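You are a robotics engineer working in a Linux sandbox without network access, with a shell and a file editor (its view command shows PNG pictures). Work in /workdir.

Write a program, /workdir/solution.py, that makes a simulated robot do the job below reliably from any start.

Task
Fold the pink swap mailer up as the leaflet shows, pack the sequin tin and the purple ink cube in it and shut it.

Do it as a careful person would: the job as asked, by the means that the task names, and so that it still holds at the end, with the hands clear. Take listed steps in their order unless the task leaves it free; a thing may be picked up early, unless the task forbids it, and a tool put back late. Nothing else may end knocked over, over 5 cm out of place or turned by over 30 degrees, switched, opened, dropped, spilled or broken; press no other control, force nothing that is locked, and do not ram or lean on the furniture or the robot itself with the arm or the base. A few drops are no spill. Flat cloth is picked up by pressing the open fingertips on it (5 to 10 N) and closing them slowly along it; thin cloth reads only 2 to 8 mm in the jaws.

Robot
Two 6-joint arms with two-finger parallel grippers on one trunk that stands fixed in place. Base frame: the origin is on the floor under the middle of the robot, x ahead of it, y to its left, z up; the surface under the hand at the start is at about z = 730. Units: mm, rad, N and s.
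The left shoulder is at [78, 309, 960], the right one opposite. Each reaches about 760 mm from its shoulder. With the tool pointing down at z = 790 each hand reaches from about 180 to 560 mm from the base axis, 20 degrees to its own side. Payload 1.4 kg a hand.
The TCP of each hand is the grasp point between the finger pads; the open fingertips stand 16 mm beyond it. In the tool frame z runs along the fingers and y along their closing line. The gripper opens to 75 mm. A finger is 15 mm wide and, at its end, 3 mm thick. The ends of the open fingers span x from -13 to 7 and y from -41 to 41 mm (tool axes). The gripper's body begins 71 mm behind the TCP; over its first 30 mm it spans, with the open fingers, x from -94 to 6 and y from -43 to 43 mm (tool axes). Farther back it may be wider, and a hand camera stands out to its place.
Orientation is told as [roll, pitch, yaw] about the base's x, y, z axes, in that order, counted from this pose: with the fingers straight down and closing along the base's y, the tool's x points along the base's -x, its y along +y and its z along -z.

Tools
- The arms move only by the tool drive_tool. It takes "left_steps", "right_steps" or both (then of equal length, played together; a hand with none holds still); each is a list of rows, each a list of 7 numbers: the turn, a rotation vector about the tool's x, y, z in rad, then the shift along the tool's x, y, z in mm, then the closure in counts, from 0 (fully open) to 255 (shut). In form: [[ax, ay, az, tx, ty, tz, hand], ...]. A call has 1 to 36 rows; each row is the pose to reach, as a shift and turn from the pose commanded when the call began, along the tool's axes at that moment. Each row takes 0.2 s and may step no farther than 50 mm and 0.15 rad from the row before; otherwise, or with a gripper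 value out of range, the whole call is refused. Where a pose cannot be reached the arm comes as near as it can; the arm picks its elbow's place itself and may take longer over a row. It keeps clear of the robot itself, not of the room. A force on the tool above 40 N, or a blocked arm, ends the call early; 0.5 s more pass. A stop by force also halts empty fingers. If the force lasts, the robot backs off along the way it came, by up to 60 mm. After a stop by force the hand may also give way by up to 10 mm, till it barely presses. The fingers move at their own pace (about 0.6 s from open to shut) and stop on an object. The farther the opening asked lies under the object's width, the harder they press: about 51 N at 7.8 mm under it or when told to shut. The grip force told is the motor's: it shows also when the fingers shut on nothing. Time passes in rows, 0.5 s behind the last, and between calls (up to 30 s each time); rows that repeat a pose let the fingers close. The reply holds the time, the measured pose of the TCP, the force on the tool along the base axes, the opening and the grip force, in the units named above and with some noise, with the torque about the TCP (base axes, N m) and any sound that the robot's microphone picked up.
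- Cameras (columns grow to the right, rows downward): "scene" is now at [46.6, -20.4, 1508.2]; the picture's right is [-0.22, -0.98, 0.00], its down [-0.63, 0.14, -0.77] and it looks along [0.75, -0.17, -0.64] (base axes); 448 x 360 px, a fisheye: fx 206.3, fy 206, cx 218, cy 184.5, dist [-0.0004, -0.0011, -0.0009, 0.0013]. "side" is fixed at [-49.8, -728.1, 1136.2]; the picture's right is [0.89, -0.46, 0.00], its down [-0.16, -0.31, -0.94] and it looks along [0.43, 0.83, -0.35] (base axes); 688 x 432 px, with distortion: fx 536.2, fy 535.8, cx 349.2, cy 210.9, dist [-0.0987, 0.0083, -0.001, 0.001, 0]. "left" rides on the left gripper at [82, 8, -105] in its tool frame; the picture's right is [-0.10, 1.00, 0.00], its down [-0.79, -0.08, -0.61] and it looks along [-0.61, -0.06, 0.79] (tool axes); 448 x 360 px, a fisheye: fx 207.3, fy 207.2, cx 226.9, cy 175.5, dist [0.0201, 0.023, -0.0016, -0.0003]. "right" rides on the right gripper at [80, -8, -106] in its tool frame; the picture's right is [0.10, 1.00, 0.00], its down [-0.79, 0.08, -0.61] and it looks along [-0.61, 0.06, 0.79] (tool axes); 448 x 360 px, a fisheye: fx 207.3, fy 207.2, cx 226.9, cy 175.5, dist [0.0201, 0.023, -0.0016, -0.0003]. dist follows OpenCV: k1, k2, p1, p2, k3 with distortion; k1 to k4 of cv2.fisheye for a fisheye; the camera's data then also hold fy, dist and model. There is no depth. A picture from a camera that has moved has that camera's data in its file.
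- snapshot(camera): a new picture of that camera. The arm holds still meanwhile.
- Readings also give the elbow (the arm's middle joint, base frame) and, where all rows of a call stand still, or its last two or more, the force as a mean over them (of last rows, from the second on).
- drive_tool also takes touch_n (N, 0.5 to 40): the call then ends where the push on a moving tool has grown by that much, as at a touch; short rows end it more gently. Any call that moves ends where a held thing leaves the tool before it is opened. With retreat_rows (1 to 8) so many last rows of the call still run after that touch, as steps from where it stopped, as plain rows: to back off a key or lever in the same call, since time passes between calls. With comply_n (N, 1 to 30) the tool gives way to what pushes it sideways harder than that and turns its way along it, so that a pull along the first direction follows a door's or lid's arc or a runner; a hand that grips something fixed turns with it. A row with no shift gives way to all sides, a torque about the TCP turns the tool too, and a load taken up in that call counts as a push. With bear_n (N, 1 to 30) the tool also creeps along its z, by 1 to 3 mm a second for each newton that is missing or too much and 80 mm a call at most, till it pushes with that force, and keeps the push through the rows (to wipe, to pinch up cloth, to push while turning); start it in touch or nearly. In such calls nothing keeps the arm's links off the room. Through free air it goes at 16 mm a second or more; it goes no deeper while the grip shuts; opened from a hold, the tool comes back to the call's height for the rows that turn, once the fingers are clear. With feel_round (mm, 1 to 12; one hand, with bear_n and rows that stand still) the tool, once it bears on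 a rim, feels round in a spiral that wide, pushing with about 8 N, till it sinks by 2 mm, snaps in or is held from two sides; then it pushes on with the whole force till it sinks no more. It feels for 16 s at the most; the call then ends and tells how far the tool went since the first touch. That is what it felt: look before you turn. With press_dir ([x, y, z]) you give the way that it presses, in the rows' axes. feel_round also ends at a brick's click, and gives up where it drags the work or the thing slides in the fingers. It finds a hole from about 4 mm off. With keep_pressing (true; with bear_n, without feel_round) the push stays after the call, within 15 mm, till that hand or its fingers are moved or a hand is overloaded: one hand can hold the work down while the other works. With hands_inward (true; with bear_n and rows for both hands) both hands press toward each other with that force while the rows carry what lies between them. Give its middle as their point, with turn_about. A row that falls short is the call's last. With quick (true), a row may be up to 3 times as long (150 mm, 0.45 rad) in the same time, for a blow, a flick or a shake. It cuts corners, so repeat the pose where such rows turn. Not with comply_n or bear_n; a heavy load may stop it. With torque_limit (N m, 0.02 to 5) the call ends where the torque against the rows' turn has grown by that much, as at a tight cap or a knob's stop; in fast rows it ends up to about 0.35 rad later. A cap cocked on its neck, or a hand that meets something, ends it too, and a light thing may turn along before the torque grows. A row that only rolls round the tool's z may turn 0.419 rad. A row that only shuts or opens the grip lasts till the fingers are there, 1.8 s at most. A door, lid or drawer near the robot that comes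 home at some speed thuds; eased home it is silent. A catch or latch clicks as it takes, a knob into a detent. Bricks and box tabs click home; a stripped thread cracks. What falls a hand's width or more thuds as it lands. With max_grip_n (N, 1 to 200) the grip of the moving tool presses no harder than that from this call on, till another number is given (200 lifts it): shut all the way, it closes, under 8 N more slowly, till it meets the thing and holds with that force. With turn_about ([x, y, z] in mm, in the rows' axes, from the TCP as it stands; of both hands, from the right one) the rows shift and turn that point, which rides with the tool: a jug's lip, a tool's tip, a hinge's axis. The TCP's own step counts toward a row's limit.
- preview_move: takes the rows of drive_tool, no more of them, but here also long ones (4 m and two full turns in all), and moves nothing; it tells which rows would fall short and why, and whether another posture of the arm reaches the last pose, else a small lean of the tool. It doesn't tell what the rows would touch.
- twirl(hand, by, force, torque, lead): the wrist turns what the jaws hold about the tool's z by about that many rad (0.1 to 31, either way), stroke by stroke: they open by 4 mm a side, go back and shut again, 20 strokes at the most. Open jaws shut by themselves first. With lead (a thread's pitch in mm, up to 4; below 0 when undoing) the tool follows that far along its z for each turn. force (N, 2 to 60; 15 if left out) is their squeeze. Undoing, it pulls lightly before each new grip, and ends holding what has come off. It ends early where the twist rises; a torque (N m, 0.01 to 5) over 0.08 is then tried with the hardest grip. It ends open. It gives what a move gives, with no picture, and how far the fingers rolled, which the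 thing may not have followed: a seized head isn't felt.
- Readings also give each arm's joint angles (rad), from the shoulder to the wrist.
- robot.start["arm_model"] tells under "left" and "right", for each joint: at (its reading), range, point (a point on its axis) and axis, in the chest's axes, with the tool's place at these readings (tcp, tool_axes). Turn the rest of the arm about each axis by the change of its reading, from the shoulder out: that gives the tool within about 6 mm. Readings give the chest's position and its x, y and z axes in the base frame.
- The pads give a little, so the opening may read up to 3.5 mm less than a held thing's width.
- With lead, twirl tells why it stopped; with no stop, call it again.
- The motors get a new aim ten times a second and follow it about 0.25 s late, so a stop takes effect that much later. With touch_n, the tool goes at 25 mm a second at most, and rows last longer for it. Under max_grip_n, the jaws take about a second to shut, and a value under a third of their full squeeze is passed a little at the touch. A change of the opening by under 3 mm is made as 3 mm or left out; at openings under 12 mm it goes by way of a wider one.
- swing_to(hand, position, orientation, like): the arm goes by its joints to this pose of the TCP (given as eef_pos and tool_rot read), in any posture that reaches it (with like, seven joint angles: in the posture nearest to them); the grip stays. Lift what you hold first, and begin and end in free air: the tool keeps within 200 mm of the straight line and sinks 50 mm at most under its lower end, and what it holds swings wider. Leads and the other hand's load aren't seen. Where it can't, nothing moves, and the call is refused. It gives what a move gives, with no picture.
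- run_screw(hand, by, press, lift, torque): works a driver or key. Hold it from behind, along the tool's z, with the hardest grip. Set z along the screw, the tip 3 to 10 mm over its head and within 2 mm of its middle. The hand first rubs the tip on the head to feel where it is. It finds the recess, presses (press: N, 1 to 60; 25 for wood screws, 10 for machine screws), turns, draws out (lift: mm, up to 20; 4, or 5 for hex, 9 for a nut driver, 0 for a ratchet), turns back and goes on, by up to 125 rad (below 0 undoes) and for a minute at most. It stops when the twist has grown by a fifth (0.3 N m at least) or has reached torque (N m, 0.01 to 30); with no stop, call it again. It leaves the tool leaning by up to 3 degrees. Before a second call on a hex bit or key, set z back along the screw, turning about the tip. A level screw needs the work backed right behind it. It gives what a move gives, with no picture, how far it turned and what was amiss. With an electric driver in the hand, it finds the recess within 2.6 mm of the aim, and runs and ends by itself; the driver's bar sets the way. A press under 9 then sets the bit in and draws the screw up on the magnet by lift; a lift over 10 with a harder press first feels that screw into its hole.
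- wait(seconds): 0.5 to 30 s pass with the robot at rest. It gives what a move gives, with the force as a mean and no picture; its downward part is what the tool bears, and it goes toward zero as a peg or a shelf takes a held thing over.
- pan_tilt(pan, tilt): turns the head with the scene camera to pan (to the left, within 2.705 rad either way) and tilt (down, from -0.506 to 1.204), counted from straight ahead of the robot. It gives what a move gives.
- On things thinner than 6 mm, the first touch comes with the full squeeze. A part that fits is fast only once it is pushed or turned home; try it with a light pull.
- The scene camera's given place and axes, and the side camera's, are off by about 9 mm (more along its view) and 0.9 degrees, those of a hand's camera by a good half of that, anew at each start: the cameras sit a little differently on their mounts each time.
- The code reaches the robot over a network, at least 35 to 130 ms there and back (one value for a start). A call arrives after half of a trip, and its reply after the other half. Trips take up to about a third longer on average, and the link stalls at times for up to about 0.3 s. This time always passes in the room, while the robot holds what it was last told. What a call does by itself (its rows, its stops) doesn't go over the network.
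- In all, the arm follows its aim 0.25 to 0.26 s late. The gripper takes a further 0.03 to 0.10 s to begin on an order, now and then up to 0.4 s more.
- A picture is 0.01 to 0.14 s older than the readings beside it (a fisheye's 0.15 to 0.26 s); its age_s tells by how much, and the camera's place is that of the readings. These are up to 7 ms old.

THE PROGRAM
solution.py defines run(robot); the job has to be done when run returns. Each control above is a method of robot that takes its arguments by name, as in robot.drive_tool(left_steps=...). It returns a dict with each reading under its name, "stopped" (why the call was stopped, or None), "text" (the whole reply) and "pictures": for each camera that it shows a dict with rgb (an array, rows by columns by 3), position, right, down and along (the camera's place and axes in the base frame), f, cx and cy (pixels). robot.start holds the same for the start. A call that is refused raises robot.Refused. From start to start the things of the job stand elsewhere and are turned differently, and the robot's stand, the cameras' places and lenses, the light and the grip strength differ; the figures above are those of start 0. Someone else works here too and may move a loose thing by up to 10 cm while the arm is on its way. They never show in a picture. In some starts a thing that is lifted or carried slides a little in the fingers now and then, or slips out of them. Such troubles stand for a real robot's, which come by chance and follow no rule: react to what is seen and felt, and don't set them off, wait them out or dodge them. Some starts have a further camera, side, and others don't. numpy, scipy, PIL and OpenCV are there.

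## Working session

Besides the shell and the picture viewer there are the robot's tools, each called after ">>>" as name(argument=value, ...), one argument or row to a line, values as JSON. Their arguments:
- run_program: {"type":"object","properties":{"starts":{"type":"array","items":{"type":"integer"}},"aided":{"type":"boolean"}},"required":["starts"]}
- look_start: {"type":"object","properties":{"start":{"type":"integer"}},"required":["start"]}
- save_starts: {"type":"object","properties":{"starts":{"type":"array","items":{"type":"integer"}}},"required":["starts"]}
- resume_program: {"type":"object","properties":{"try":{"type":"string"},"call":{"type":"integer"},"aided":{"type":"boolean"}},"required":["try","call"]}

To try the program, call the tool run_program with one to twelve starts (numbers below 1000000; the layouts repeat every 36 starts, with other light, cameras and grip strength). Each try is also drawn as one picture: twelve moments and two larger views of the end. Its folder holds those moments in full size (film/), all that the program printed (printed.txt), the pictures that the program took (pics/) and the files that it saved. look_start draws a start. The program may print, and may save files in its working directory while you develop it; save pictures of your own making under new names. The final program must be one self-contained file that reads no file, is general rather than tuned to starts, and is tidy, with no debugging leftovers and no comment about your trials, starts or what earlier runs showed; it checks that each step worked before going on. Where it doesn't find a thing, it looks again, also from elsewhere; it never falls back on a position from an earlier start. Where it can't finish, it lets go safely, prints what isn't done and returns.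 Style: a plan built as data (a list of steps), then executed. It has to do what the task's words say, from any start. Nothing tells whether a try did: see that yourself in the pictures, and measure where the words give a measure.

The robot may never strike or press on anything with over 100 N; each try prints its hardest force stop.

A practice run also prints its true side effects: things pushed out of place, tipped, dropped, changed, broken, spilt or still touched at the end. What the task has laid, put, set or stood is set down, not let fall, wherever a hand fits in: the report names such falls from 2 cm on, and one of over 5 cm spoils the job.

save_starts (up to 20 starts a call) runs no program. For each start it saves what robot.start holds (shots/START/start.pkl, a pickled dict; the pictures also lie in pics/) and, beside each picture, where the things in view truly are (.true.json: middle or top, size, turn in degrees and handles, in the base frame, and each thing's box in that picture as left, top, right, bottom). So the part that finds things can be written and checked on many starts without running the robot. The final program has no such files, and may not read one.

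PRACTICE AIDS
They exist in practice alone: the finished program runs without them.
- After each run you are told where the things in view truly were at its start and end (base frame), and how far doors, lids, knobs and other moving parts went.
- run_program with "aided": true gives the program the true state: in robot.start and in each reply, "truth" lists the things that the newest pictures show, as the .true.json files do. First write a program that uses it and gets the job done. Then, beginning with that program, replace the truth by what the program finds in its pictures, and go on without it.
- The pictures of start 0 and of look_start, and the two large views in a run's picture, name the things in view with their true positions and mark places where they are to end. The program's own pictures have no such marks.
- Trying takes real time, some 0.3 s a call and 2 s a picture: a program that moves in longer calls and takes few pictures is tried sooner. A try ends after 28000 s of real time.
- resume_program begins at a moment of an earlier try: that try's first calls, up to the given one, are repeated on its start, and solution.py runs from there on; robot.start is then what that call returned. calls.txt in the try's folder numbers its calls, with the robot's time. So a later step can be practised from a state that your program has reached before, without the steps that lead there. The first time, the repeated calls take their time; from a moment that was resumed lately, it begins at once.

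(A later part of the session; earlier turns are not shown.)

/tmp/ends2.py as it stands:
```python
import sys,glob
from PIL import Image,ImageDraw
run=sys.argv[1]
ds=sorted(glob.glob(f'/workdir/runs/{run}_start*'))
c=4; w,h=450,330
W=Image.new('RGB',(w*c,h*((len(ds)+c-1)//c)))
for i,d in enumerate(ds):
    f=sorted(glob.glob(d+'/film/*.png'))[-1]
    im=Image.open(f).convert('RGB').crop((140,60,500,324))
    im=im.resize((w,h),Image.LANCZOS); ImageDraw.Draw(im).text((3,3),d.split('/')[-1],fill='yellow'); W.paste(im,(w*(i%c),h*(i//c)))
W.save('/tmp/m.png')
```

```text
truly, at the start (base frame, mm): pink swap mailer middle [433.0, 102.0, 731.0], turned -23.0 degrees; sequin tin middle [421.0, -61.0, 739.0], turned 158.0 degrees; pink swap mailer inside top [434.0, 106.0, 732.0], turned -23.0 degrees; purple ink cube middle [417.0, 389.0, 739.0], turned -35.0 degrees; pink swap mailer left lid wing middle [408.0, 276.0, 731.0], turned to 0.0 degrees (shut 90.0, open 0.0); pink swap mailer left back ear middle [369.0, 208.0, 731.0], turned to 0.0 degrees (shut 90.0, open 0.0); pink swap mailer tuck flap middle [518.0, 304.0, 731.0], turned to -0.0 degrees (shut 90.0, open 0.0); pink swap mailer lid middle [490.0, 239.0, 731.0], turned to -0.0 degrees (shut 90.0, open 0.0); pink swap mailer back wall middle [462.0, 171.0, 731.0], turned to -0.0 degrees (shut 90.0, open 0.0); pink swap mailer left wall top middle [312.0, 153.0, 731.0], turned to -0.0 degrees (shut 90.0, open 0.0); pink swap mailer left inner wall middle [288.0, 163.0, 731.0], turned to -0.0 degrees (shut 90.0, open 0.0); pink swap mailer left outer wall middle [336.0, 143.0, 731.0], turned to -0.0 degrees (shut 90.0, open 0.0); pink swap mailer right lid wing middle [574.0, 206.0, 731.0], turned to 0.0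 degrees (shut 90.0, open 0.0); purple pennant middle [452.0, 610.0, 738.0], turned -90.0 degrees; pink swap mailer right back ear middle [553.0, 131.0, 731.0], turned to 0.0 degrees (shut 90.0, open 0.0); pink swap mailer left front ear middle [312.0, 73.0, 731.0], turned to -0.0 degrees (shut 90.0, open 0.0)
truly, at the end (base frame, mm): pink swap mailer middle [414.0, 12.0, 731.0], turned -95.0 degrees; sequin tin middle [406.0, -15.0, 741.0], turned 121.0 degrees; pink swap mailer inside top [418.0, 11.0, 732.0], turned -95.0 degrees; purple ink cube middle [412.0, 35.0, 741.0], turned -96.0 degrees; teal pennant middle [382.0, 635.0, 738.0], turned -90.0 degrees; purple pennant middle [452.0, 610.0, 738.0], turned -90.0 degrees; yellow pennant middle [452.0, 685.0, 738.0], turned -90.0 degrees; pink swap mailer left front ear middle [393.0, 93.0, 754.0], turned to 89.4 degrees (shut 90.0, open 0.0); pink swap mailer left wall top middle [422.0, 90.0, 779.0], turned to 89.2 degrees (shut 90.0, open 0.0); letter r sticker middle [522.0, 635.0, 738.0], turned -90.0 degrees; pink swap mailer right wall top middle [407.0, -67.0, 779.0], turned to 89.7 degrees (shut 90.0, open 0.0); pink swap mailer left outer wall middle [422.0, 92.0, 755.0], turned to 89.4 degrees (shut 90.0, open 0.0); pink swap mailer right front ear middle [378.0, -64.0, 754.0], turned to 89.4 degrees (shut 90.0, open 0.0); pink swap mailer right outer wall middle [407.0, -69.0, 755.0], turned to 89.4 degrees (shut 90.0, open 0.0); pink pennant middle [382.0, 735.0, 738.0], turned -90.0 degrees; pink swap mailer left inner wall middle [422.0, 87.0, 756.0], turned to 89.9 degrees (shut 90.0, open 0.0)
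truly, parts that move: pink swap mailer left lid wing turns from 90 (shut) to 0 (open) degrees: 0 at the start, 0 to 162.2 on the way, 94.8 at the end; pink swap mailer left back ear turns from 90 (shut) to 0 (open) degrees: 0 at the start, -66 to 146.6 on the way, 89.4 at the end; pink swap mailer tuck flap turns from 90 (shut) to 0 (open) degrees: -0 at the start, -9.4 to 118.5 on the way, 88.6 at the end; pink swap mailer lid turns from 90 (shut) to 0 (open) degrees: -0 at the start, -33.4 to 90.9 on the way, 90.9 at the end; pink swap mailer back wall turns from 90 (shut) to 0 (open) degrees: -0 at the start, -0.1 to 159.1 on the way, 91.5 at the end; pink swap mailer left wall top turns from 90 (shut) to 0 (open) degrees: -0 at the start, -0.4 to 103 on the way, 89.2 at the end; pink swap mailer left inner wall turns from 90 (shut) to 0 (open) degrees: -0 at the start, -0.3 to 108.8 on the way, 89.9 at the end; pink swap mailer left outer wall turns from 90 (shut) to 0 (open) degrees: -0 at the start, -0 to 90.5 on the way, 89.4 at the end
The mailer is folded, packed and shut.
```

```bash
cd /workdir; python3 /tmp/ends2.py 126; cmp solution.py dev/sol_125.py && cmp solution.py runs/126_start8315/solution.py && echo "final file = tested file"; grep -n -E "^(import|from) " solution.py; grep -n -i -E "open\(|pickle|truth|\.load\(|imread|imwrite|sys\.|os\.|debug|TODO|trial|start [0-9]" solution.py; python3 -m pyflakes solution.py 2>&1 | head; cat runs/12[56]_*/printed.txt | sort | uniq -c; grep -il -E "thud|left the tool" runs/12[56]_*/calls.txt; head -3 runs/126_start8315/calls.txt | cut -c1-200
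```

```text
final file = tested file
10:import itertools
11:from collections import namedtuple
12:from functools import lru_cache, partial
14:import cv2
15:import numpy as np
16:from scipy.optimize import least_squares
17:from scipy.spatial.transform import Rotation
python3.13: No module named pyflakes
     24 The mailer is folded, packed and shut.
1 1.2 s pan_tilt
2 2.6 s drive_tool
3 4.1 s drive_tool
```

View /tmp/m.png

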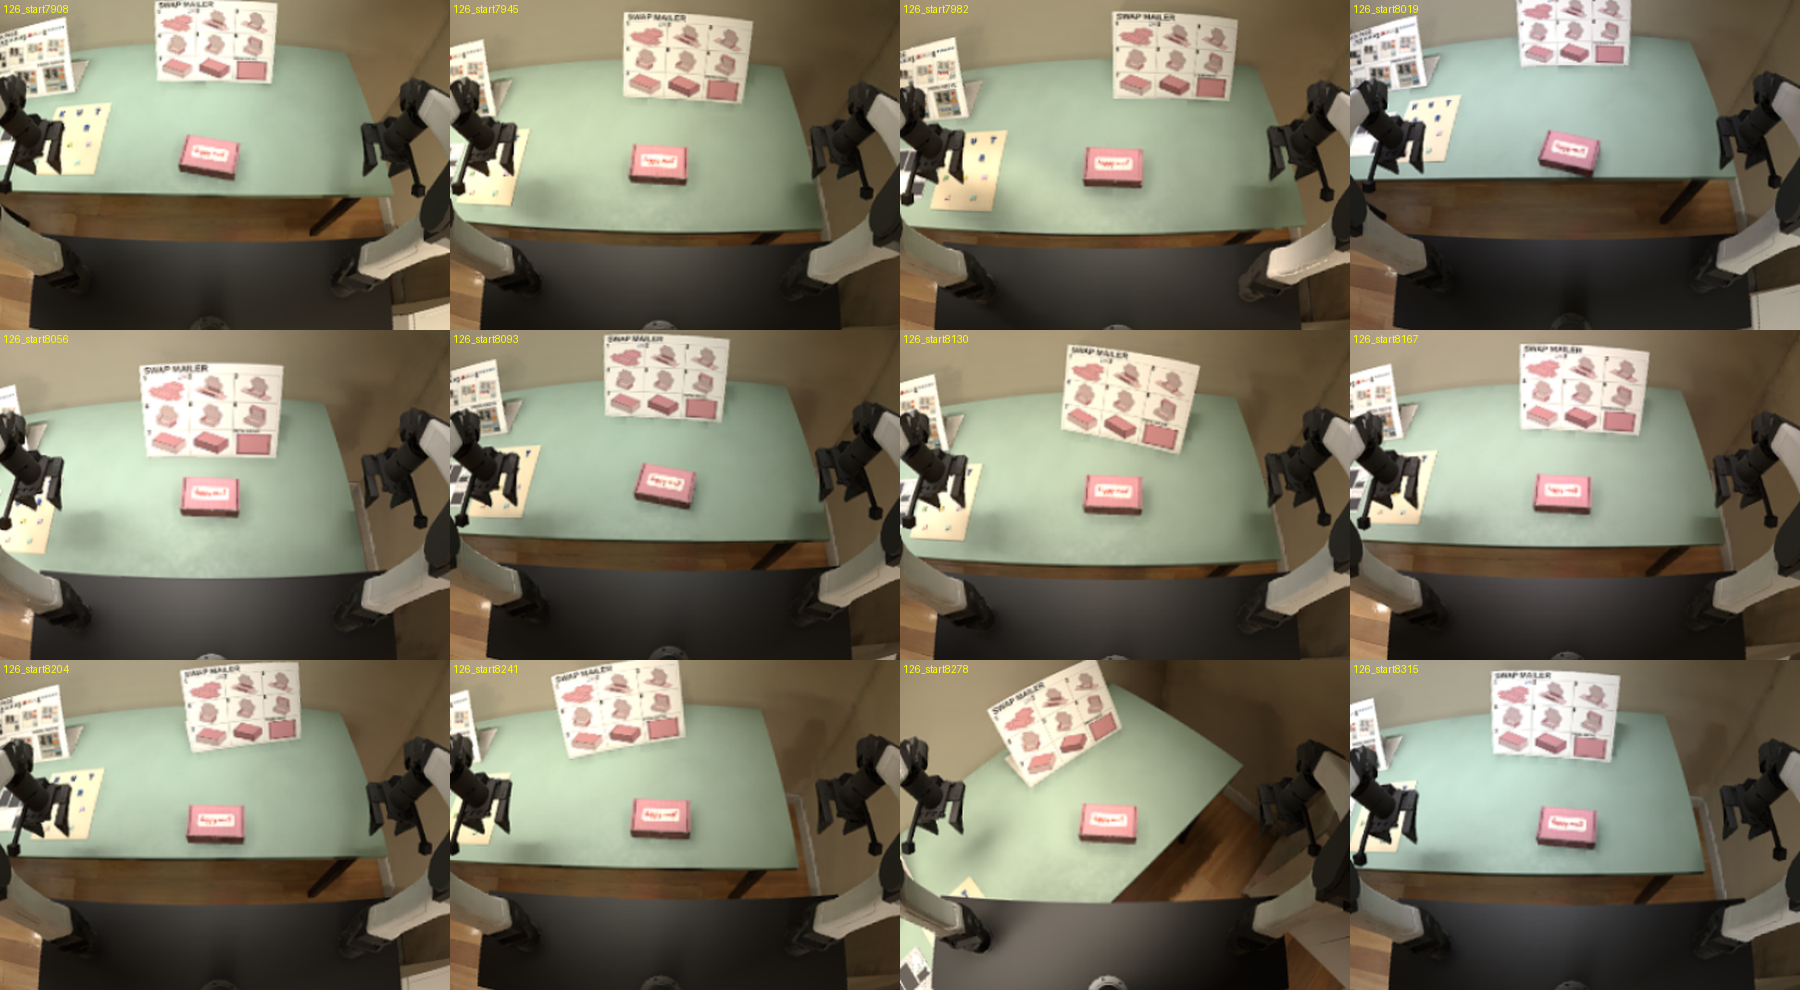

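>>> run_program(
  starts=[7464,7501,7538,7575,7612,7649,7686,7723,7760,7797,7834,7871],
)

```text
start 7464: the program ran to its end; ended at 984 s after 526 calls; force stops 0; side effects: none; picture: runs/127_start7464/film.png
truly, at the start (base frame, mm): pink swap mailer middle [358.0, 24.0, 731.0], turned 166.0 degrees; sequin tin middle [263.0, -312.0, 739.0], turned -10.0 degrees; pink swap mailer inside top [357.0, 20.0, 732.0], turned 166.0 degrees; purple ink cube middle [332.0, 199.0, 739.0], turned 107.0 degrees; pink swap mailer tuck flap middle [305.0, -189.0, 731.0], turned to -0.0 degrees (shut 90.0, open 0.0); pink swap mailer left lid wing middle [409.0, -144.0, 731.0], turned to 0.0 degrees (shut 90.0, open 0.0); pink swap mailer lid middle [322.0, -120.0, 731.0], turned to -0.0 degrees (shut 90.0, open 0.0); pink swap mailer back wall middle [340.0, -49.0, 731.0], turned to -0.0 degrees (shut 90.0, open 0.0); pink swap mailer left back ear middle [437.0, -71.0, 731.0], turned to 0.0 degrees (shut 90.0, open 0.0); pink swap mailer right front ear middle [278.0, 120.0, 731.0], turned to -0.0 degrees (shut 90.0, open 0.0); pink swap mailer front wall middle [375.0, 97.0, 731.0], turned to 0.0 degrees (shut 90.0, open 0.0); pink swap mailer right lid wing middle [234.0, -101.0, 731.0], turned to 0.0 degrees (shut 90.0, open 0.0); pink swap mailer right outer wall middle [256.0, 49.0, 731.0], turned to -0.0 degrees (shut 90.0, open 0.0); pink swap mailer right wall top middle [230.0, 56.0, 731.0], turned to -0.0 degrees (shut 90.0, open 0.0); pink swap mailer right inner wall middle [205.0, 62.0, 731.0], turned to -0.0 degrees (shut 90.0, open 0.0); pink swap mailer right back ear middle [243.0, -23.0, 731.0], turned to 0.0 degrees (shut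 90.0, open 0.0)
truly, at the end (base frame, mm): pink swap mailer middle [455.0, 3.0, 731.0], turned -102.0 degrees; sequin tin middle [442.0, -24.0, 741.0], turned 51.0 degrees; pink swap mailer inside top [459.0, 2.0, 732.0], turned -102.0 degrees; purple ink cube middle [453.0, 26.0, 741.0], turned -13.0 degrees; purple pennant middle [352.0, 460.0, 738.0], turned -90.0 degrees; teal pennant middle [282.0, 485.0, 738.0], turned -90.0 degrees; letter r sticker middle [422.0, 485.0, 738.0], turned -90.0 degrees; yellow pennant middle [352.0, 535.0, 738.0], turned -90.0 degrees; beige release board middle [387.0, 532.0, 732.0], turned -90.0 degrees; pink pennant middle [282.0, 585.0, 738.0], turned -90.0 degrees; letter t sticker middle [492.0, 460.0, 738.0], turned -90.0 degrees; letter c sticker middle [422.0, 585.0, 738.0], turned -90.0 degrees; letter u sticker middle [492.0, 535.0, 738.0], turned -90.0 degrees; pink swap mailer left front ear middle [442.0, 86.0, 754.0], turned to 89.4 degrees (shut 90.0, open 0.0); pink swap mailer right wall top middle [438.0, -75.0, 779.0], turned to 89.0 degrees (shut 90.0, open 0.0); pink swap mailer left wall top middle [471.0, 80.0, 779.0], turned to 88.7 degrees (shut 90.0, open 0.0)
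truly, parts that move: pink swap mailer tuck flap turns from 90 (shut) to 0 (open) degrees: -0 at the start, -11.6 to 123.1 on the way, 88.6 at the end; pink swap mailer left lid wing turns from 90 (shut) to 0 (open) degrees: 0 at the start, 0 to 166.4 on the way, 97.3 at the end; pink swap mailer lid turns from 90 (shut) to 0 (open) degrees: -0 at the start, -34.9 to 90.9 on the way, 90.9 at the end; pink swap mailer back wall turns from 90 (shut) to 0 (open) degrees: -0 at the start, -0.1 to 156.3 on the way, 91.4 at the end; pink swap mailer left back ear turns from 90 (shut) to 0 (open) degrees: 0 at the start, -54.9 to 146.9 on the way, 89.4 at the end; pink swap mailer right front ear turns from 90 (shut) to 0 (open) degrees: -0 at the start, -0.4 to 156.2 on the way, 89.4 at the end; pink swap mailer front wall turns from 90 (shut) to 0 (open) degrees: 0 at the start, 0 to 90.7 on the way, 89.1 at the end; pink swap mailer right lid wing turns from 90 (shut) to 0 (open) degrees: 0 at the start, 0 to 164.1 on the way, 95.7 at the end
The mailer is folded, packed and shut.

start 7501: the program ran to its end; ended at 947 s after 524 calls; force stops 0; side effects: none; picture: runs/127_start7501/film.png
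truly, at the start (base frame, mm): pink swap mailer middle [463.0, 81.0, 731.0], turned -170.0 degrees; sequin tin middle [418.0, -357.0, 739.0], turned -76.0 degrees; pink swap mailer inside top [464.0, 77.0, 732.0], turned -170.0 degrees; purple ink cube middle [461.0, 332.0, 739.0], turned -72.0 degrees; pink swap mailer right front ear middle [351.0, 135.0, 731.0], turned to -0.0 degrees (shut 90.0, open 0.0); pink swap mailer front wall middle [450.0, 154.0, 731.0], turned to 0.0 degrees (shut 90.0, open 0.0); pink swap mailer right outer wall middle [360.0, 62.0, 731.0], turned to -0.0 degrees (shut 90.0, open 0.0); pink swap mailer right wall top middle [334.0, 57.0, 731.0], turned to -0.0 degrees (shut 90.0, open 0.0); pink swap mailer right inner wall middle [309.0, 53.0, 731.0], turned to -0.0 degrees (shut 90.0, open 0.0); pink swap mailer right back ear middle [378.0, -9.0, 731.0], turned to 0.0 degrees (shut 90.0, open 0.0); pink swap mailer left front ear middle [549.0, 171.0, 731.0], turned to -0.0 degrees (shut 90.0, open 0.0); pink swap mailer back wall middle [477.0, 7.0, 731.0], turned to -0.0 degrees (shut 90.0, open 0.0); pink swap mailer right lid wing middle [402.0, -84.0, 731.0], turned to 0.0 degrees (shut 90.0, open 0.0); pink swap mailer left outer wall middle [566.0, 100.0, 731.0], turned to -0.0 degrees (shut 90.0, open 0.0); pink swap mailer left wall top middle [592.0, 104.0, 731.0], turned to -0.0 degrees (shut 90.0, open 0.0); pink swap mailer left back ear middle [575.0, 27.0, 731.0], turned to 0.0 degrees (shut 90.0, open 0.0)
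truly, at the end (base frame, mm): pink swap mailer middle [424.0, 0.0, 731.0], turned -92.0 degrees; sequin tin middle [415.0, -28.0, 741.0], turned -79.0 degrees; pink swap mailer inside top [428.0, 0.0, 732.0], turned -92.0 degrees; purple ink cube middle [421.0, 23.0, 741.0], turned -91.0 degrees; teal pennant middle [332.0, 485.0, 738.0], turned -90.0 degrees; purple pennant middle [402.0, 460.0, 738.0], turned -90.0 degrees; yellow pennant middle [402.0, 535.0, 738.0], turned -90.0 degrees; letter r sticker middle [472.0, 485.0, 738.0], turned -90.0 degrees; pink pennant middle [332.0, 585.0, 738.0], turned -90.0 degrees; beige release board middle [437.0, 532.0, 732.0], turned -90.0 degrees; letter t sticker middle [542.0, 460.0, 738.0], turned -90.0 degrees; letter c sticker middle [472.0, 585.0, 738.0], turned -90.0 degrees; letter u sticker middle [542.0, 535.0, 738.0], turned -90.0 degrees; pink swap mailer left wall top middle [426.0, 78.0, 779.0], turned to 88.4 degrees (shut 90.0, open 0.0); pink swap mailer left front ear middle [397.0, 79.0, 754.0], turned to 89.4 degrees (shut 90.0, open 0.0); pink swap mailer left outer wall middle [426.0, 81.0, 755.0], turned to 89.4 degrees (shut 90.0, open 0.0)
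truly, parts that move: pink swap mailer right front ear turns from 90 (shut) to 0 (open) degrees: -0 at the start, -0 to 156.3 on the way, 89.4 at the end; pink swap mailer front wall turns from 90 (shut) to 0 (open) degrees: 0 at the start, 0 to 90.7 on the way, 89 at the end; pink swap mailer right outer wall turns from 90 (shut) to 0 (open) degrees: -0 at the start, -0 to 90 on the way, 89.4 at the end; pink swap mailer right wall top turns from 90 (shut) to 0 (open) degrees: -0 at the start, -0 to 102.1 on the way, 88.6 at the end; pink swap mailer right inner wall turns from 90 (shut) to 0 (open) degrees: -0 at the start, -0 to 108.4 on the way, 90.6 at the end; pink swap mailer right back ear turns from 90 (shut) to 0 (open) degrees: 0 at the start, -41.5 to 147.8 on the way, 89.4 at the end; pink swap mailer left front ear turns from 90 (shut) to 0 (open) degrees: -0 at the start, -0 to 154.6 on the way, 89.4 at the end; pink swap mailer back wall turns from 90 (shut) to 0 (open) degrees: -0 at the start, -0.1 to 153 on the way, 91.5 at the end
The mailer is folded, packed and shut.

start 7538: the program ran to its end; ended at 904 s after 498 calls; force stops 0; side effects: none; picture: runs/127_start7538/film.png
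truly, at the start (base frame, mm): pink swap mailer middle [483.0, -137.0, 731.0], turned 16.0 degrees; sequin tin middle [368.0, -401.0, 739.0], turned 159.0 degrees; pink swap mailer inside top [482.0, -133.0, 732.0], turned 16.0 degrees; purple ink cube middle [448.0, 166.0, 739.0], turned 169.0 degrees; pink swap mailer left lid wing middle [355.0, -17.0, 731.0], turned to 0.0 degrees (shut 90.0, open 0.0); pink swap mailer left back ear middle [367.0, -94.0, 731.0], turned to 0.0 degrees (shut 90.0, open 0.0); pink swap mailer tuck flap middle [422.0, 74.0, 731.0], turned to -0.0 degrees (shut 90.0, open 0.0); pink swap mailer lid middle [442.0, 6.0, 731.0], turned to -0.0 degrees (shut 90.0, open 0.0); pink swap mailer back wall middle [462.0, -65.0, 731.0], turned to -0.0 degrees (shut 90.0, open 0.0); pink swap mailer left inner wall middle [333.0, -181.0, 731.0], turned to -0.0 degrees (shut 90.0, open 0.0); pink swap mailer left wall top middle [357.0, -173.0, 731.0], turned to -0.0 degrees (shut 90.0, open 0.0); pink swap mailer left outer wall middle [382.0, -166.0, 731.0], turned to -0.0 degrees (shut 90.0, open 0.0); pink swap mailer right lid wing middle [528.0, 33.0, 731.0], turned to 0.0 degrees (shut 90.0, open 0.0); pink swap mailer left front ear middle [407.0, -235.0, 731.0], turned to -0.0 degrees (shut 90.0, open 0.0); pink swap mailer right back ear middle [559.0, -38.0, 731.0], turned to 0.0 degrees (shut 90.0, open 0.0); pink swap mailer front wall middle [504.0, -208.0, 731.0], turned to 0.0 degrees (shut 90.0, open 0.0)
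truly, at the end (base frame, mm): pink swap mailer middle [424.0, 3.0, 731.0], turned -92.0 degrees; sequin tin middle [414.0, -22.0, 741.0], turned -177.0 degrees; pink swap mailer inside top [428.0, 3.0, 732.0], turned -92.0 degrees; purple ink cube middle [418.0, 29.0, 741.0], turned 178.0 degrees; teal pennant middle [382.0, 485.0, 738.0], turned -90.0 degrees; purple pennant middle [452.0, 460.0, 738.0], turned -90.0 degrees; pink pennant middle [382.0, 585.0, 738.0], turned -90.0 degrees; yellow pennant middle [452.0, 535.0, 738.0], turned -90.0 degrees; beige release board middle [487.0, 532.0, 732.0], turned -90.0 degrees; letter r sticker middle [522.0, 485.0, 738.0], turned -90.0 degrees; letter c sticker middle [522.0, 585.0, 738.0], turned -90.0 degrees; letter t sticker middle [592.0, 460.0, 738.0], turned -90.0 degrees; letter u sticker middle [592.0, 535.0, 738.0], turned -90.0 degrees; pink swap mailer left wall top middle [427.0, 82.0, 779.0], turned to 88.2 degrees (shut 90.0, open 0.0); pink swap mailer left front ear middle [398.0, 83.0, 754.0], turned to 89.4 degrees (shut 90.0, open 0.0); pink swap mailer right wall top middle [421.0, -75.0, 779.0], turned to 89.4 degrees (shut 90.0, open 0.0)
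truly, parts that move: pink swap mailer left lid wing turns from 90 (shut) to 0 (open) degrees: 0 at the start, 0 to 160.1 on the way, 93.5 at the end; pink swap mailer left back ear turns from 90 (shut) to 0 (open) degrees: 0 at the start, -62.3 to 147.3 on the way, 89.4 at the end; pink swap mailer tuck flap turns from 90 (shut) to 0 (open) degrees: -0 at the start, -9.6 to 123.1 on the way, 88.6 at the end; pink swap mailer lid turns from 90 (shut) to 0 (open) degrees: -0 at the start, -38.7 to 90.9 on the way, 90.9 at the end; pink swap mailer back wall turns from 90 (shut) to 0 (open) degrees: -0 at the start, -0.1 to 158 on the way, 91.5 at the end; pink swap mailer left inner wall turns from 90 (shut) to 0 (open) degrees: -0 at the start, -0.9 to 108.6 on the way, 90.9 at the end; pink swap mailer left wall top turns from 90 (shut) to 0 (open) degrees: -0 at the start, -1.1 to 103.3 on the way, 88.2 at the end; pink swap mailer left outer wall turns from 90 (shut) to 0 (open) degrees: -0 at the start, -0 to 90.5 on the way, 89.4 at the end
The mailer is folded, packed and shut.

start 7575: the program ran to its end; ended at 935 s after 512 calls; force stops 0; side effects: none; picture: runs/127_start7575/film.png
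truly, at the start (base frame, mm): pink swap mailer middle [472.0, -73.0, 731.0], turned -46.0 degrees; sequin tin middle [572.0, -296.0, 739.0], turned -13.0 degrees; pink swap mailer inside top [474.0, -71.0, 732.0], turned -46.0 degrees; purple ink cube middle [463.0, 195.0, 739.0], turned 49.0 degrees; teal pennant middle [332.0, 435.0, 738.0], turned -90.0 degrees; pink pennant middle [332.0, 535.0, 738.0], turned -90.0 degrees; purple pennant middle [402.0, 410.0, 738.0], turned -90.0 degrees; yellow pennant middle [402.0, 485.0, 738.0], turned -90.0 degrees; beige release board middle [437.0, 482.0, 732.0], turned -90.0 degrees; letter r sticker middle [472.0, 435.0, 738.0], turned -90.0 degrees; letter c sticker middle [472.0, 535.0, 738.0], turned -90.0 degrees; letter u sticker middle [542.0, 485.0, 738.0], turned -90.0 degrees; letter t sticker middle [542.0, 410.0, 738.0], turned -90.0 degrees; layout page middle [432.0, 750.0, 731.0], turned -90.0 degrees
truly, at the end (base frame, mm): pink swap mailer middle [425.0, 8.0, 731.0], turned -94.0 degrees; sequin tin middle [416.0, -22.0, 741.0], turned -20.0 degrees; pink swap mailer inside top [429.0, 8.0, 732.0], turned -94.0 degrees; purple ink cube middle [430.0, 31.0, 741.0], turned 88.0 degrees; teal pennant middle [332.0, 435.0, 738.0], turned -90.0 degrees; purple pennant middle [402.0, 410.0, 738.0], turned -90.0 degrees; yellow pennant middle [402.0, 485.0, 738.0], turned -90.0 degrees; pink pennant middle [332.0, 535.0, 738.0], turned -90.0 degrees; beige release board middle [437.0, 482.0, 732.0], turned -90.0 degrees; letter r sticker middle [472.0, 435.0, 738.0], turned -90.0 degrees; letter c sticker middle [472.0, 535.0, 738.0], turned -90.0 degrees; letter t sticker middle [542.0, 410.0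, 738.0], turned -90.0 degrees; letter u sticker middle [542.0, 485.0, 738.0], turned -90.0 degrees; pink swap mailer left wall top middle [430.0, 87.0, 779.0], turned to 88.9 degrees (shut 90.0, open 0.0); pink swap mailer left front ear middle [401.0, 88.0, 754.0], turned to 89.4 degrees (shut 90.0, open 0.0); pink swap mailer left outer wall middle [431.0, 89.0, 755.0], turned to 89.4 degrees (shut 90.0, open 0.0)
truly, parts that move: pink swap mailer right front ear turns from 90 (shut) to 0 (open) degrees: -0 at the start, -0.1 to 153.1 on the way, 89.4 at the end; pink swap mailer front wall turns from 90 (shut) to 0 (open) degrees: 0 at the start, 0 to 90.8 on the way, 89.1 at the end; pink swap mailer left front ear turns from 90 (shut) to 0 (open) degrees: -0 at the start, -0 to 152.1 on the way, 89.4 at the end; pink swap mailer left outer wall turns from 90 (shut) to 0 (open) degrees: -0 at the start, -0 to 90.2 on the way, 89.4 at the end; pink swap mailer left wall top turns from 90 (shut) to 0 (open) degrees: -0 at the start, -0.3 to 102.3 on the way, 88.9 at the end; pink swap mailer left inner wall turns from 90 (shut) to 0 (open) degrees: -0 at the start, -0.2 to 104.8 on the way, 90.2 at the end; pink swap mailer left back ear turns from 90 (shut) to 0 (open) degrees: 0 at the start, -59.8 to 147.2 on the way, 89.4 at the end; pink swap mailer back wall turns from 90 (shut) to 0 (open) degrees: -0 at the start, -0 to 157.4 on the way, 91.4 at the end
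The mailer is folded, packed and shut.

start 7612: the program ran to its end; ended at 951 s after 515 calls; force stops 0; side effects: none; picture: runs/127_start7612/film.png
truly, at the start (base frame, mm): pink swap mailer middle [358.0, 77.0, 731.0], turned -49.0 degrees; sequin tin middle [513.0, -121.0, 739.0], turned 116.0 degrees; pink swap mailer inside top [361.0, 80.0, 732.0], turned -49.0 degrees; purple ink cube middle [470.0, 389.0, 739.0], turned -17.0 degrees; teal pennant middle [332.0, 635.0, 738.0], turned -90.0 degrees; yellow pennant middle [402.0, 685.0, 738.0], turned -90.0 degrees; pink pennant middle [332.0, 735.0, 738.0], turned -90.0 degrees; beige release board middle [437.0, 682.0, 732.0], turned -90.0 degrees; pink swap mailer left inner wall middle [255.0, 196.0, 731.0], turned to -0.0 degrees (shut 90.0, open 0.0); pink swap mailer left lid wing middle [414.0, 244.0, 731.0], turned to 0.0 degrees (shut 90.0, open 0.0); pink swap mailer left back ear middle [348.0, 201.0, 731.0], turned to 0.0 degrees (shut 90.0, open 0.0); pink swap mailer left wall top middle [272.0, 177.0, 731.0], turned to -0.0 degrees (shut 90.0, open 0.0); letter c sticker middle [472.0, 735.0, 738.0], turned -90.0 degrees; pink swap mailer left outer wall middle [289.0, 157.0, 731.0], turned to -0.0 degrees (shut 90.0, open 0.0)
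truly, at the end (base frame, mm): pink swap mailer middle [434.0, 9.0, 731.0], turned -90.0 degrees; sequin tin middle [411.0, -22.0, 741.0], turned 112.0 degrees; pink swap mailer inside top [438.0, 9.0, 732.0], turned -90.0 degrees; purple ink cube middle [436.0, 29.0, 741.0], turned 0.0 degrees; purple pennant middle [402.0, 610.0, 738.0], turned -90.0 degrees; teal pennant middle [332.0, 635.0, 738.0], turned -90.0 degrees; letter r sticker middle [472.0, 635.0, 738.0], turned -90.0 degrees; yellow pennant middle [402.0, 685.0, 738.0], turned -90.0 degrees; beige release board middle [437.0, 682.0, 732.0], turned -90.0 degrees; letter t sticker middle [542.0, 610.0, 738.0], turned -90.0 degrees; pink swap mailer left wall top middle [434.0, 87.0, 779.0], turned to 88.0 degrees (shut 90.0, open 0.0); pink swap mailer left front ear middle [405.0, 87.0, 754.0], turned to 89.4 degrees (shut 90.0, open 0.0); pink swap mailer left outer wall middle [434.0, 90.0, 755.0], turned to 89.4 degrees (shut 90.0, open 0.0); pink pennant middle [332.0, 735.0, 738.0], turned -90.0 degrees; pink swap mailer left inner wall middle [434.0, 84.0, 756.0], turned to 91.1 degrees (shut 90.0, open 0.0); pink swap mailer right wall top middle [434.0, -70.0, 779.0], turned to 88.9 degrees (shut 90.0, open 0.0)
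truly, parts that move: pink swap mailer left inner wall turns from 90 (shut) to 0 (open) degrees: -0 at the start, -0.4 to 107.2 on the way, 91.1 at the end; pink swap mailer left lid wing turns from 90 (shut) to 0 (open) degrees: 0 at the start, 0 to 160.8 on the way, 94 at the end; pink swap mailer left back ear turns from 90 (shut) to 0 (open) degrees: 0 at the start, -61.6 to 149.9 on the way, 89.4 at the end; pink swap mailer left wall top turns from 90 (shut) to 0 (open) degrees: -0 at the start, -0.5 to 103.4 on the way, 88 at the end; pink swap mailer left outer wall turns from 90 (shut) to 0 (open) degrees: -0 at the start, -0 to 90.5 on the way, 89.4 at the end; pink swap mailer lid turns from 90 (shut) to 0 (open) degrees: -0 at the start, -39.5 to 90.9 on the way, 90.9 at the end; pink swap mailer tuck flap turns from 90 (shut) to 0 (open) degrees: -0 at the start, -11.5 to 122.7 on the way, 88.6 at the end; pink swap mailer back wall turns from 90 (shut) to 0 (open) degrees: -0 at the start, -0 to 157.8 on the way, 91.5 at the end
The mailer is folded, packed and shut.

start 7649: the program ran to its end; ended at 965 s after 523 calls; force stops 0; side effects: none; picture: runs/127_start7649/film.png
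truly, at the start (base frame, mm): pink swap mailer middle [419.0, -7.0, 731.0], turned 128.0 degrees; sequin tin middle [319.0, -336.0, 739.0], turned -77.0 degrees; pink swap mailer inside top [416.0, -9.0, 732.0], turned 128.0 degrees; purple ink cube middle [452.0, 266.0, 739.0], turned -152.0 degrees; pink swap mailer right inner wall middle [322.0, 116.0, 731.0], turned to 0.0 degrees (shut 90.0, open 0.0); pink swap mailer right wall top middle [338.0, 96.0, 731.0], turned to -0.0 degrees (shut 90.0, open 0.0); pink swap mailer right outer wall middle [354.0, 75.0, 731.0], turned to -0.0 degrees (shut 90.0, open 0.0); pink swap mailer right back ear middle [299.0, 26.0, 731.0], turned to 0.0 degrees (shut 90.0, open 0.0); pink swap mailer right front ear middle [414.0, 117.0, 731.0], turned to -0.0 degrees (shut 90.0, open 0.0); pink swap mailer tuck flap middle [247.0, -143.0, 731.0], turned to -0.0 degrees (shut 90.0, open 0.0); pink swap mailer lid middle [303.0, -99.0, 731.0], turned to -0.0 degrees (shut 90.0, open 0.0); pink swap mailer left lid wing middle [357.0, -171.0, 731.0], turned to 0.0 degrees (shut 90.0, open 0.0); pink swap mailer right lid wing middle [245.0, -30.0, 731.0], turned to 0.0 degrees (shut 90.0, open 0.0); pink swap mailer back wall middle [360.0, -54.0, 731.0], turned to -0.0 degrees (shut 90.0, open 0.0); pink swap mailer front wall middle [478.0, 40.0, 731.0], turned to 0.0 degrees (shut 90.0, open 0.0); pink swap mailer left back ear middle [424.0, -131.0, 731.0], turned to 0.0 degrees (shut 90.0, open 0.0)
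truly, at the end (base frame, mm): pink swap mailer middle [413.0, -1.0, 731.0], turned -93.0 degrees; sequin tin middle [404.0, -28.0, 741.0], turned -22.0 degrees; pink swap mailer inside top [417.0, -1.0, 732.0], turned -93.0 degrees; purple ink cube middle [410.0, 23.0, 741.0], turned 176.0 degrees; teal pennant middle [332.0, 485.0, 738.0], turned -90.0 degrees; purple pennant middle [402.0, 460.0, 738.0], turned -90.0 degrees; yellow pennant middle [402.0, 535.0, 738.0], turned -90.0 degrees; pink pennant middle [332.0, 585.0, 738.0], turned -90.0 degrees; letter r sticker middle [472.0, 485.0, 738.0], turned -90.0 degrees; beige release board middle [437.0, 532.0, 732.0], turned -90.0 degrees; letter c sticker middle [472.0, 585.0, 738.0], turned -90.0 degrees; letter t sticker middle [542.0, 460.0, 738.0], turned -90.0 degrees; letter u sticker middle [542.0, 535.0, 738.0], turned -90.0 degrees; pink swap mailer left wall top middle [417.0, 78.0, 779.0], turned to 90.0 degrees (shut 90.0, open 0.0); pink swap mailer left front ear middle [387.0, 79.0, 754.0], turned to 89.4 degrees (shut 90.0, open 0.0); pink swap mailer right wall top middle [408.0, -80.0, 779.0], turned to 88.8 degrees (shut 90.0, open 0.0)
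truly, parts that move: pink swap mailer right inner wall turns from 90 (shut) to 0 (open) degrees: 0 at the start, 0 to 108 on the way, 90.3 at the end; pink swap mailer right wall top turns from 90 (shut) to 0 (open) degrees: -0 at the start, -0 to 103.7 on the way, 88.8 at the end; pink swap mailer right outer wall turns from 90 (shut) to 0 (open) degrees: -0 at the start, -0 to 90.5 on the way, 89.4 at the end; pink swap mailer right back ear turns from 90 (shut) to 0 (open) degrees: 0 at the start, -56.7 to 146.5 on the way, 89.4 at the end; pink swap mailer right front ear turns from 90 (shut) to 0 (open) degrees: -0 at the start, -0 to 153.1 on the way, 89.4 at the end; pink swap mailer tuck flap turns from 90 (shut) to 0 (open) degrees: -0 at the start, -10.2 to 115.7 on the way, 88.5 at the end; pink swap mailer lid turns from 90 (shut) to 0 (open) degrees: -0 at the start, -28.3 to 91 on the way, 91 at the end; pink swap mailer left lid wing turns from 90 (shut) to 0 (open) degrees: 0 at the start, 0 to 165.9 on the way, 97.1 at the end
The mailer is folded, packed and shut.

start 7686: the program ran to its end; ended at 933 s after 504 calls; force stops 0; side effects: none; picture: runs/127_start7686/film.png
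truly, at the start (base frame, mm): pink swap mailer middle [376.0, 54.0, 731.0], turned -42.0 degrees; sequin tin middle [362.0, -210.0, 739.0], turned -15.0 degrees; pink swap mailer inside top [378.0, 57.0, 732.0], turned -42.0 degrees; purple ink cube middle [563.0, 340.0, 739.0], turned 92.0 degrees; teal pennant middle [332.0, 635.0, 738.0], turned -90.0 degrees; pink swap mailer right front ear middle [401.0, -68.0, 731.0], turned to -0.0 degrees (shut 90.0, open 0.0); pink swap mailer front wall middle [326.0, -2.0, 731.0], turned to 0.0 degrees (shut 90.0, open 0.0); purple pennant middle [402.0, 610.0, 738.0], turned -90.0 degrees; yellow pennant middle [402.0, 685.0, 738.0], turned -90.0 degrees; pink swap mailer right outer wall middle [454.0, -16.0, 731.0], turned to -0.0 degrees (shut 90.0, open 0.0); pink swap mailer right wall top middle [473.0, -34.0, 731.0], turned to -0.0 degrees (shut 90.0, open 0.0); pink pennant middle [332.0, 735.0, 738.0], turned -90.0 degrees; pink swap mailer left front ear middle [252.0, 66.0, 731.0], turned to -0.0 degrees (shut 90.0, open 0.0); pink swap mailer right inner wall middle [492.0, -51.0, 731.0], turned to -0.0 degrees (shut 90.0, open 0.0); letter r sticker middle [472.0, 635.0, 738.0], turned -90.0 degrees; beige release board middle [437.0, 682.0, 732.0], turned -90.0 degrees
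truly, at the end (base frame, mm): pink swap mailer middle [430.0, 10.0, 731.0], turned -94.0 degrees; sequin tin middle [419.0, -18.0, 741.0], turned -29.0 degrees; pink swap mailer inside top [434.0, 9.0, 732.0], turned -94.0 degrees; purple ink cube middle [430.0, 33.0, 741.0], turned 87.0 degrees; purple pennant middle [402.0, 610.0, 738.0], turned -90.0 degrees; teal pennant middle [332.0, 635.0, 738.0], turned -90.0 degrees; letter r sticker middle [472.0, 635.0, 738.0], turned -90.0 degrees; yellow pennant middle [402.0, 685.0, 738.0], turned -90.0 degrees; beige release board middle [437.0, 682.0, 732.0], turned -90.0 degrees; letter t sticker middle [542.0, 610.0, 738.0], turned -90.0 degrees; pink swap mailer left wall top middle [436.0, 88.0, 779.0], turned to 88.5 degrees (shut 90.0, open 0.0); pink swap mailer left front ear middle [407.0, 90.0, 754.0], turned to 89.4 degrees (shut 90.0, open 0.0); pink pennant middle [332.0, 735.0, 738.0], turned -90.0 degrees; pink swap mailer left outer wall middle [436.0, 90.0, 755.0], turned to 89.4 degrees (shut 90.0, open 0.0); pink swap mailer right wall top middle [424.0, -69.0, 779.0], turned to 88.0 degrees (shut 90.0, open 0.0); pink swap mailer left inner wall middle [436.0, 85.0, 756.0], turned to 90.6 degrees (shut 90.0, open 0.0)
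truly, parts that move: pink swap mailer right front ear turns from 90 (shut) to 0 (open) degrees: -0 at the start, -0 to 155.5 on the way, 89.4 at the end; pink swap mailer front wall turns from 90 (shut) to 0 (open) degrees: 0 at the start, 0 to 90.8 on the way, 89 at the end; pink swap mailer right outer wall turns from 90 (shut) to 0 (open) degrees: -0 at the start, -0 to 90.5 on the way, 89.4 at the end; pink swap mailer right wall top turns from 90 (shut) to 0 (open) degrees: -0 at the start, -0 to 103.6 on the way, 88 at the end; pink swap mailer left front ear turns from 90 (shut) to 0 (open) degrees: -0 at the start, -0 to 154.4 on the way, 89.4 at the end; pink swap mailer right inner wall turns from 90 (shut) to 0 (open) degrees: -0 at the start, -0 to 107.7 on the way, 91.1 at the end; pink swap mailer left lid wing turns from 90 (shut) to 0 (open) degrees: 0 at the start, 0 to 166.4 on the way, 97.2 at the end; pink swap mailer left back ear turns from 90 (shut) to 0 (open) degrees: 0 at the start, -60.1 to 146.7 on the way, 89.4 at the end
The mailer is folded, packed and shut.

start 7723: the program ran to its end; ended at 966 s after 517 calls; force stops 0; side effects: none; picture: runs/127_start7723/film.png
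truly, at the start (base frame, mm): pink swap mailer middle [464.0, 28.0, 731.0], turned -105.0 degrees; sequin tin middle [441.0, -297.0, 739.0], turned 81.0 degrees; pink swap mailer inside top [468.0, 27.0, 732.0], turned -105.0 degrees; purple ink cube middle [373.0, 219.0, 739.0], turned -129.0 degrees; pink swap mailer left front ear middle [418.0, 144.0, 731.0], turned to -0.0 degrees (shut 90.0, open 0.0); pink swap mailer front wall middle [392.0, 47.0, 731.0], turned to 0.0 degrees (shut 90.0, open 0.0); pink swap mailer left outer wall middle [490.0, 130.0, 731.0], turned to -0.0 degrees (shut 90.0, open 0.0); pink swap mailer right front ear middle [367.0, -50.0, 731.0], turned to -0.0 degrees (shut 90.0, open 0.0); pink swap mailer left wall top middle [497.0, 156.0, 731.0], turned to -0.0 degrees (shut 90.0, open 0.0); pink swap mailer left inner wall middle [503.0, 180.0, 731.0], turned to -0.0 degrees (shut 90.0, open 0.0); pink swap mailer right outer wall middle [437.0, -73.0, 731.0], turned to -0.0 degrees (shut 90.0, open 0.0); pink swap mailer left back ear middle [560.0, 107.0, 731.0], turned to 0.0 degrees (shut 90.0, open 0.0); pink swap mailer right wall top middle [431.0, -99.0, 731.0], turned to -0.0 degrees (shut 90.0, open 0.0); pink swap mailer back wall middle [536.0, 10.0, 731.0], turned to -0.0 degrees (shut 90.0, open 0.0); pink swap mailer right inner wall middle [424.0, -123.0, 731.0], turned to -0.0 degrees (shut 90.0, open 0.0); pink swap mailer right back ear middle [509.0, -87.0, 731.0], turned to 0.0 degrees (shut 90.0, open 0.0)
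truly, at the end (base frame, mm): pink swap mailer middle [415.0, 10.0, 731.0], turned -91.0 degrees; sequin tin middle [404.0, -16.0, 741.0], turned 89.0 degrees; pink swap mailer inside top [419.0, 10.0, 732.0], turned -91.0 degrees; purple ink cube middle [405.0, 34.0, 741.0], turned 89.0 degrees; teal pennant middle [382.0, 535.0, 738.0], turned -90.0 degrees; purple pennant middle [452.0, 510.0, 738.0], turned -90.0 degrees; yellow pennant middle [452.0, 585.0, 738.0], turned -90.0 degrees; pink pennant middle [382.0, 635.0, 738.0], turned -90.0 degrees; letter r sticker middle [522.0, 535.0, 738.0], turned -90.0 degrees; beige release board middle [487.0, 582.0, 732.0], turned -90.0 degrees; pink swap mailer left wall top middle [416.0, 89.0, 779.0], turned to 88.6 degrees (shut 90.0, open 0.0); pink swap mailer left front ear middle [387.0, 89.0, 754.0], turned to 89.4 degrees (shut 90.0, open 0.0); letter t sticker middle [592.0, 510.0, 738.0], turned -90.0 degrees; letter c sticker middle [522.0, 635.0, 738.0], turned -90.0 degrees; pink swap mailer left outer wall middle [416.0, 91.0, 755.0], turned to 89.4 degrees (shut 90.0, open 0.0); pink swap mailer right wall top middle [414.0, -69.0, 779.0], turned to 88.5 degrees (shut 90.0, open 0.0)
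truly, parts that move: pink swap mailer left front ear turns from 90 (shut) to 0 (open) degrees: -0 at the start, -0 to 155.5 on the way, 89.4 at the end; pink swap mailer front wall turns from 90 (shut) to 0 (open) degrees: 0 at the start, 0 to 91 on the way, 89 at the end; pink swap mailer left outer wall turns from 90 (shut) to 0 (open) degrees: -0 at the start, -0 to 90.4 on the way, 89.4 at the end; pink swap mailer right front ear turns from 90 (shut) to 0 (open) degrees: -0 at the start, -0.2 to 155.5 on the way, 89.4 at the end; pink swap mailer left wall top turns from 90 (shut) to 0 (open) degrees: -0 at the start, -0.6 to 101.1 on the way, 88.6 at the end; pink swap mailer left inner wall turns from 90 (shut) to 0 (open) degrees: -0 at the start, -0.4 to 108.9 on the way, 90.5 at the end; pink swap mailer right outer wall turns from 90 (shut) to 0 (open) degrees: -0 at the start, -0 to 90.5 on the way, 89.4 at the end; pink swap mailer left back ear turns from 90 (shut) to 0 (open) degrees: 0 at the start, -63.6 to 146.2 on the way, 89.4 at the end
The mailer is folded, packed and shut.

start 7760: the program ran to its end; ended at 895 s after 502 calls; force stops 0; side effects: none; picture: runs/127_start7760/film.png
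truly, at the start (base frame, mm): pink swap mailer middle [384.0, -64.0, 731.0], turned 5.0 degrees; sequin tin middle [437.0, -279.0, 739.0], turned -120.0 degrees; pink swap mailer inside top [384.0, -60.0, 732.0], turned 5.0 degrees; purple ink cube middle [452.0, 303.0, 739.0], turned 77.0 degrees; pink swap mailer left lid wing middle [282.0, 79.0, 731.0], turned to 0.0 degrees (shut 90.0, open 0.0); pink swap mailer left back ear middle [278.0, 1.0, 731.0], turned to 0.0 degrees (shut 90.0, open 0.0); pink swap mailer lid middle [372.0, 84.0, 731.0], turned to -0.0 degrees (shut 90.0, open 0.0); pink swap mailer tuck flap middle [367.0, 155.0, 731.0], turned to -0.0 degrees (shut 90.0, open 0.0); pink swap mailer back wall middle [378.0, 11.0, 731.0], turned to -0.0 degrees (shut 90.0, open 0.0); pink swap mailer left outer wall middle [279.0, -72.0, 731.0], turned to -0.0 degrees (shut 90.0, open 0.0); pink swap mailer left wall top middle [253.0, -74.0, 731.0], turned to -0.0 degrees (shut 90.0, open 0.0); pink swap mailer left inner wall middle [227.0, -76.0, 731.0], turned to -0.0 degrees (shut 90.0, open 0.0); pink swap mailer right lid wing middle [462.0, 93.0, 731.0], turned to 0.0 degrees (shut 90.0, open 0.0); pink swap mailer right back ear middle [478.0, 17.0, 731.0], turned to 0.0 degrees (shut 90.0, open 0.0); pink swap mailer left front ear middle [290.0, -145.0, 731.0], turned to -0.0 degrees (shut 90.0, open 0.0); pink swap mailer front wall middle [390.0, -138.0, 731.0], turned to 0.0 degrees (shut 90.0, open 0.0)
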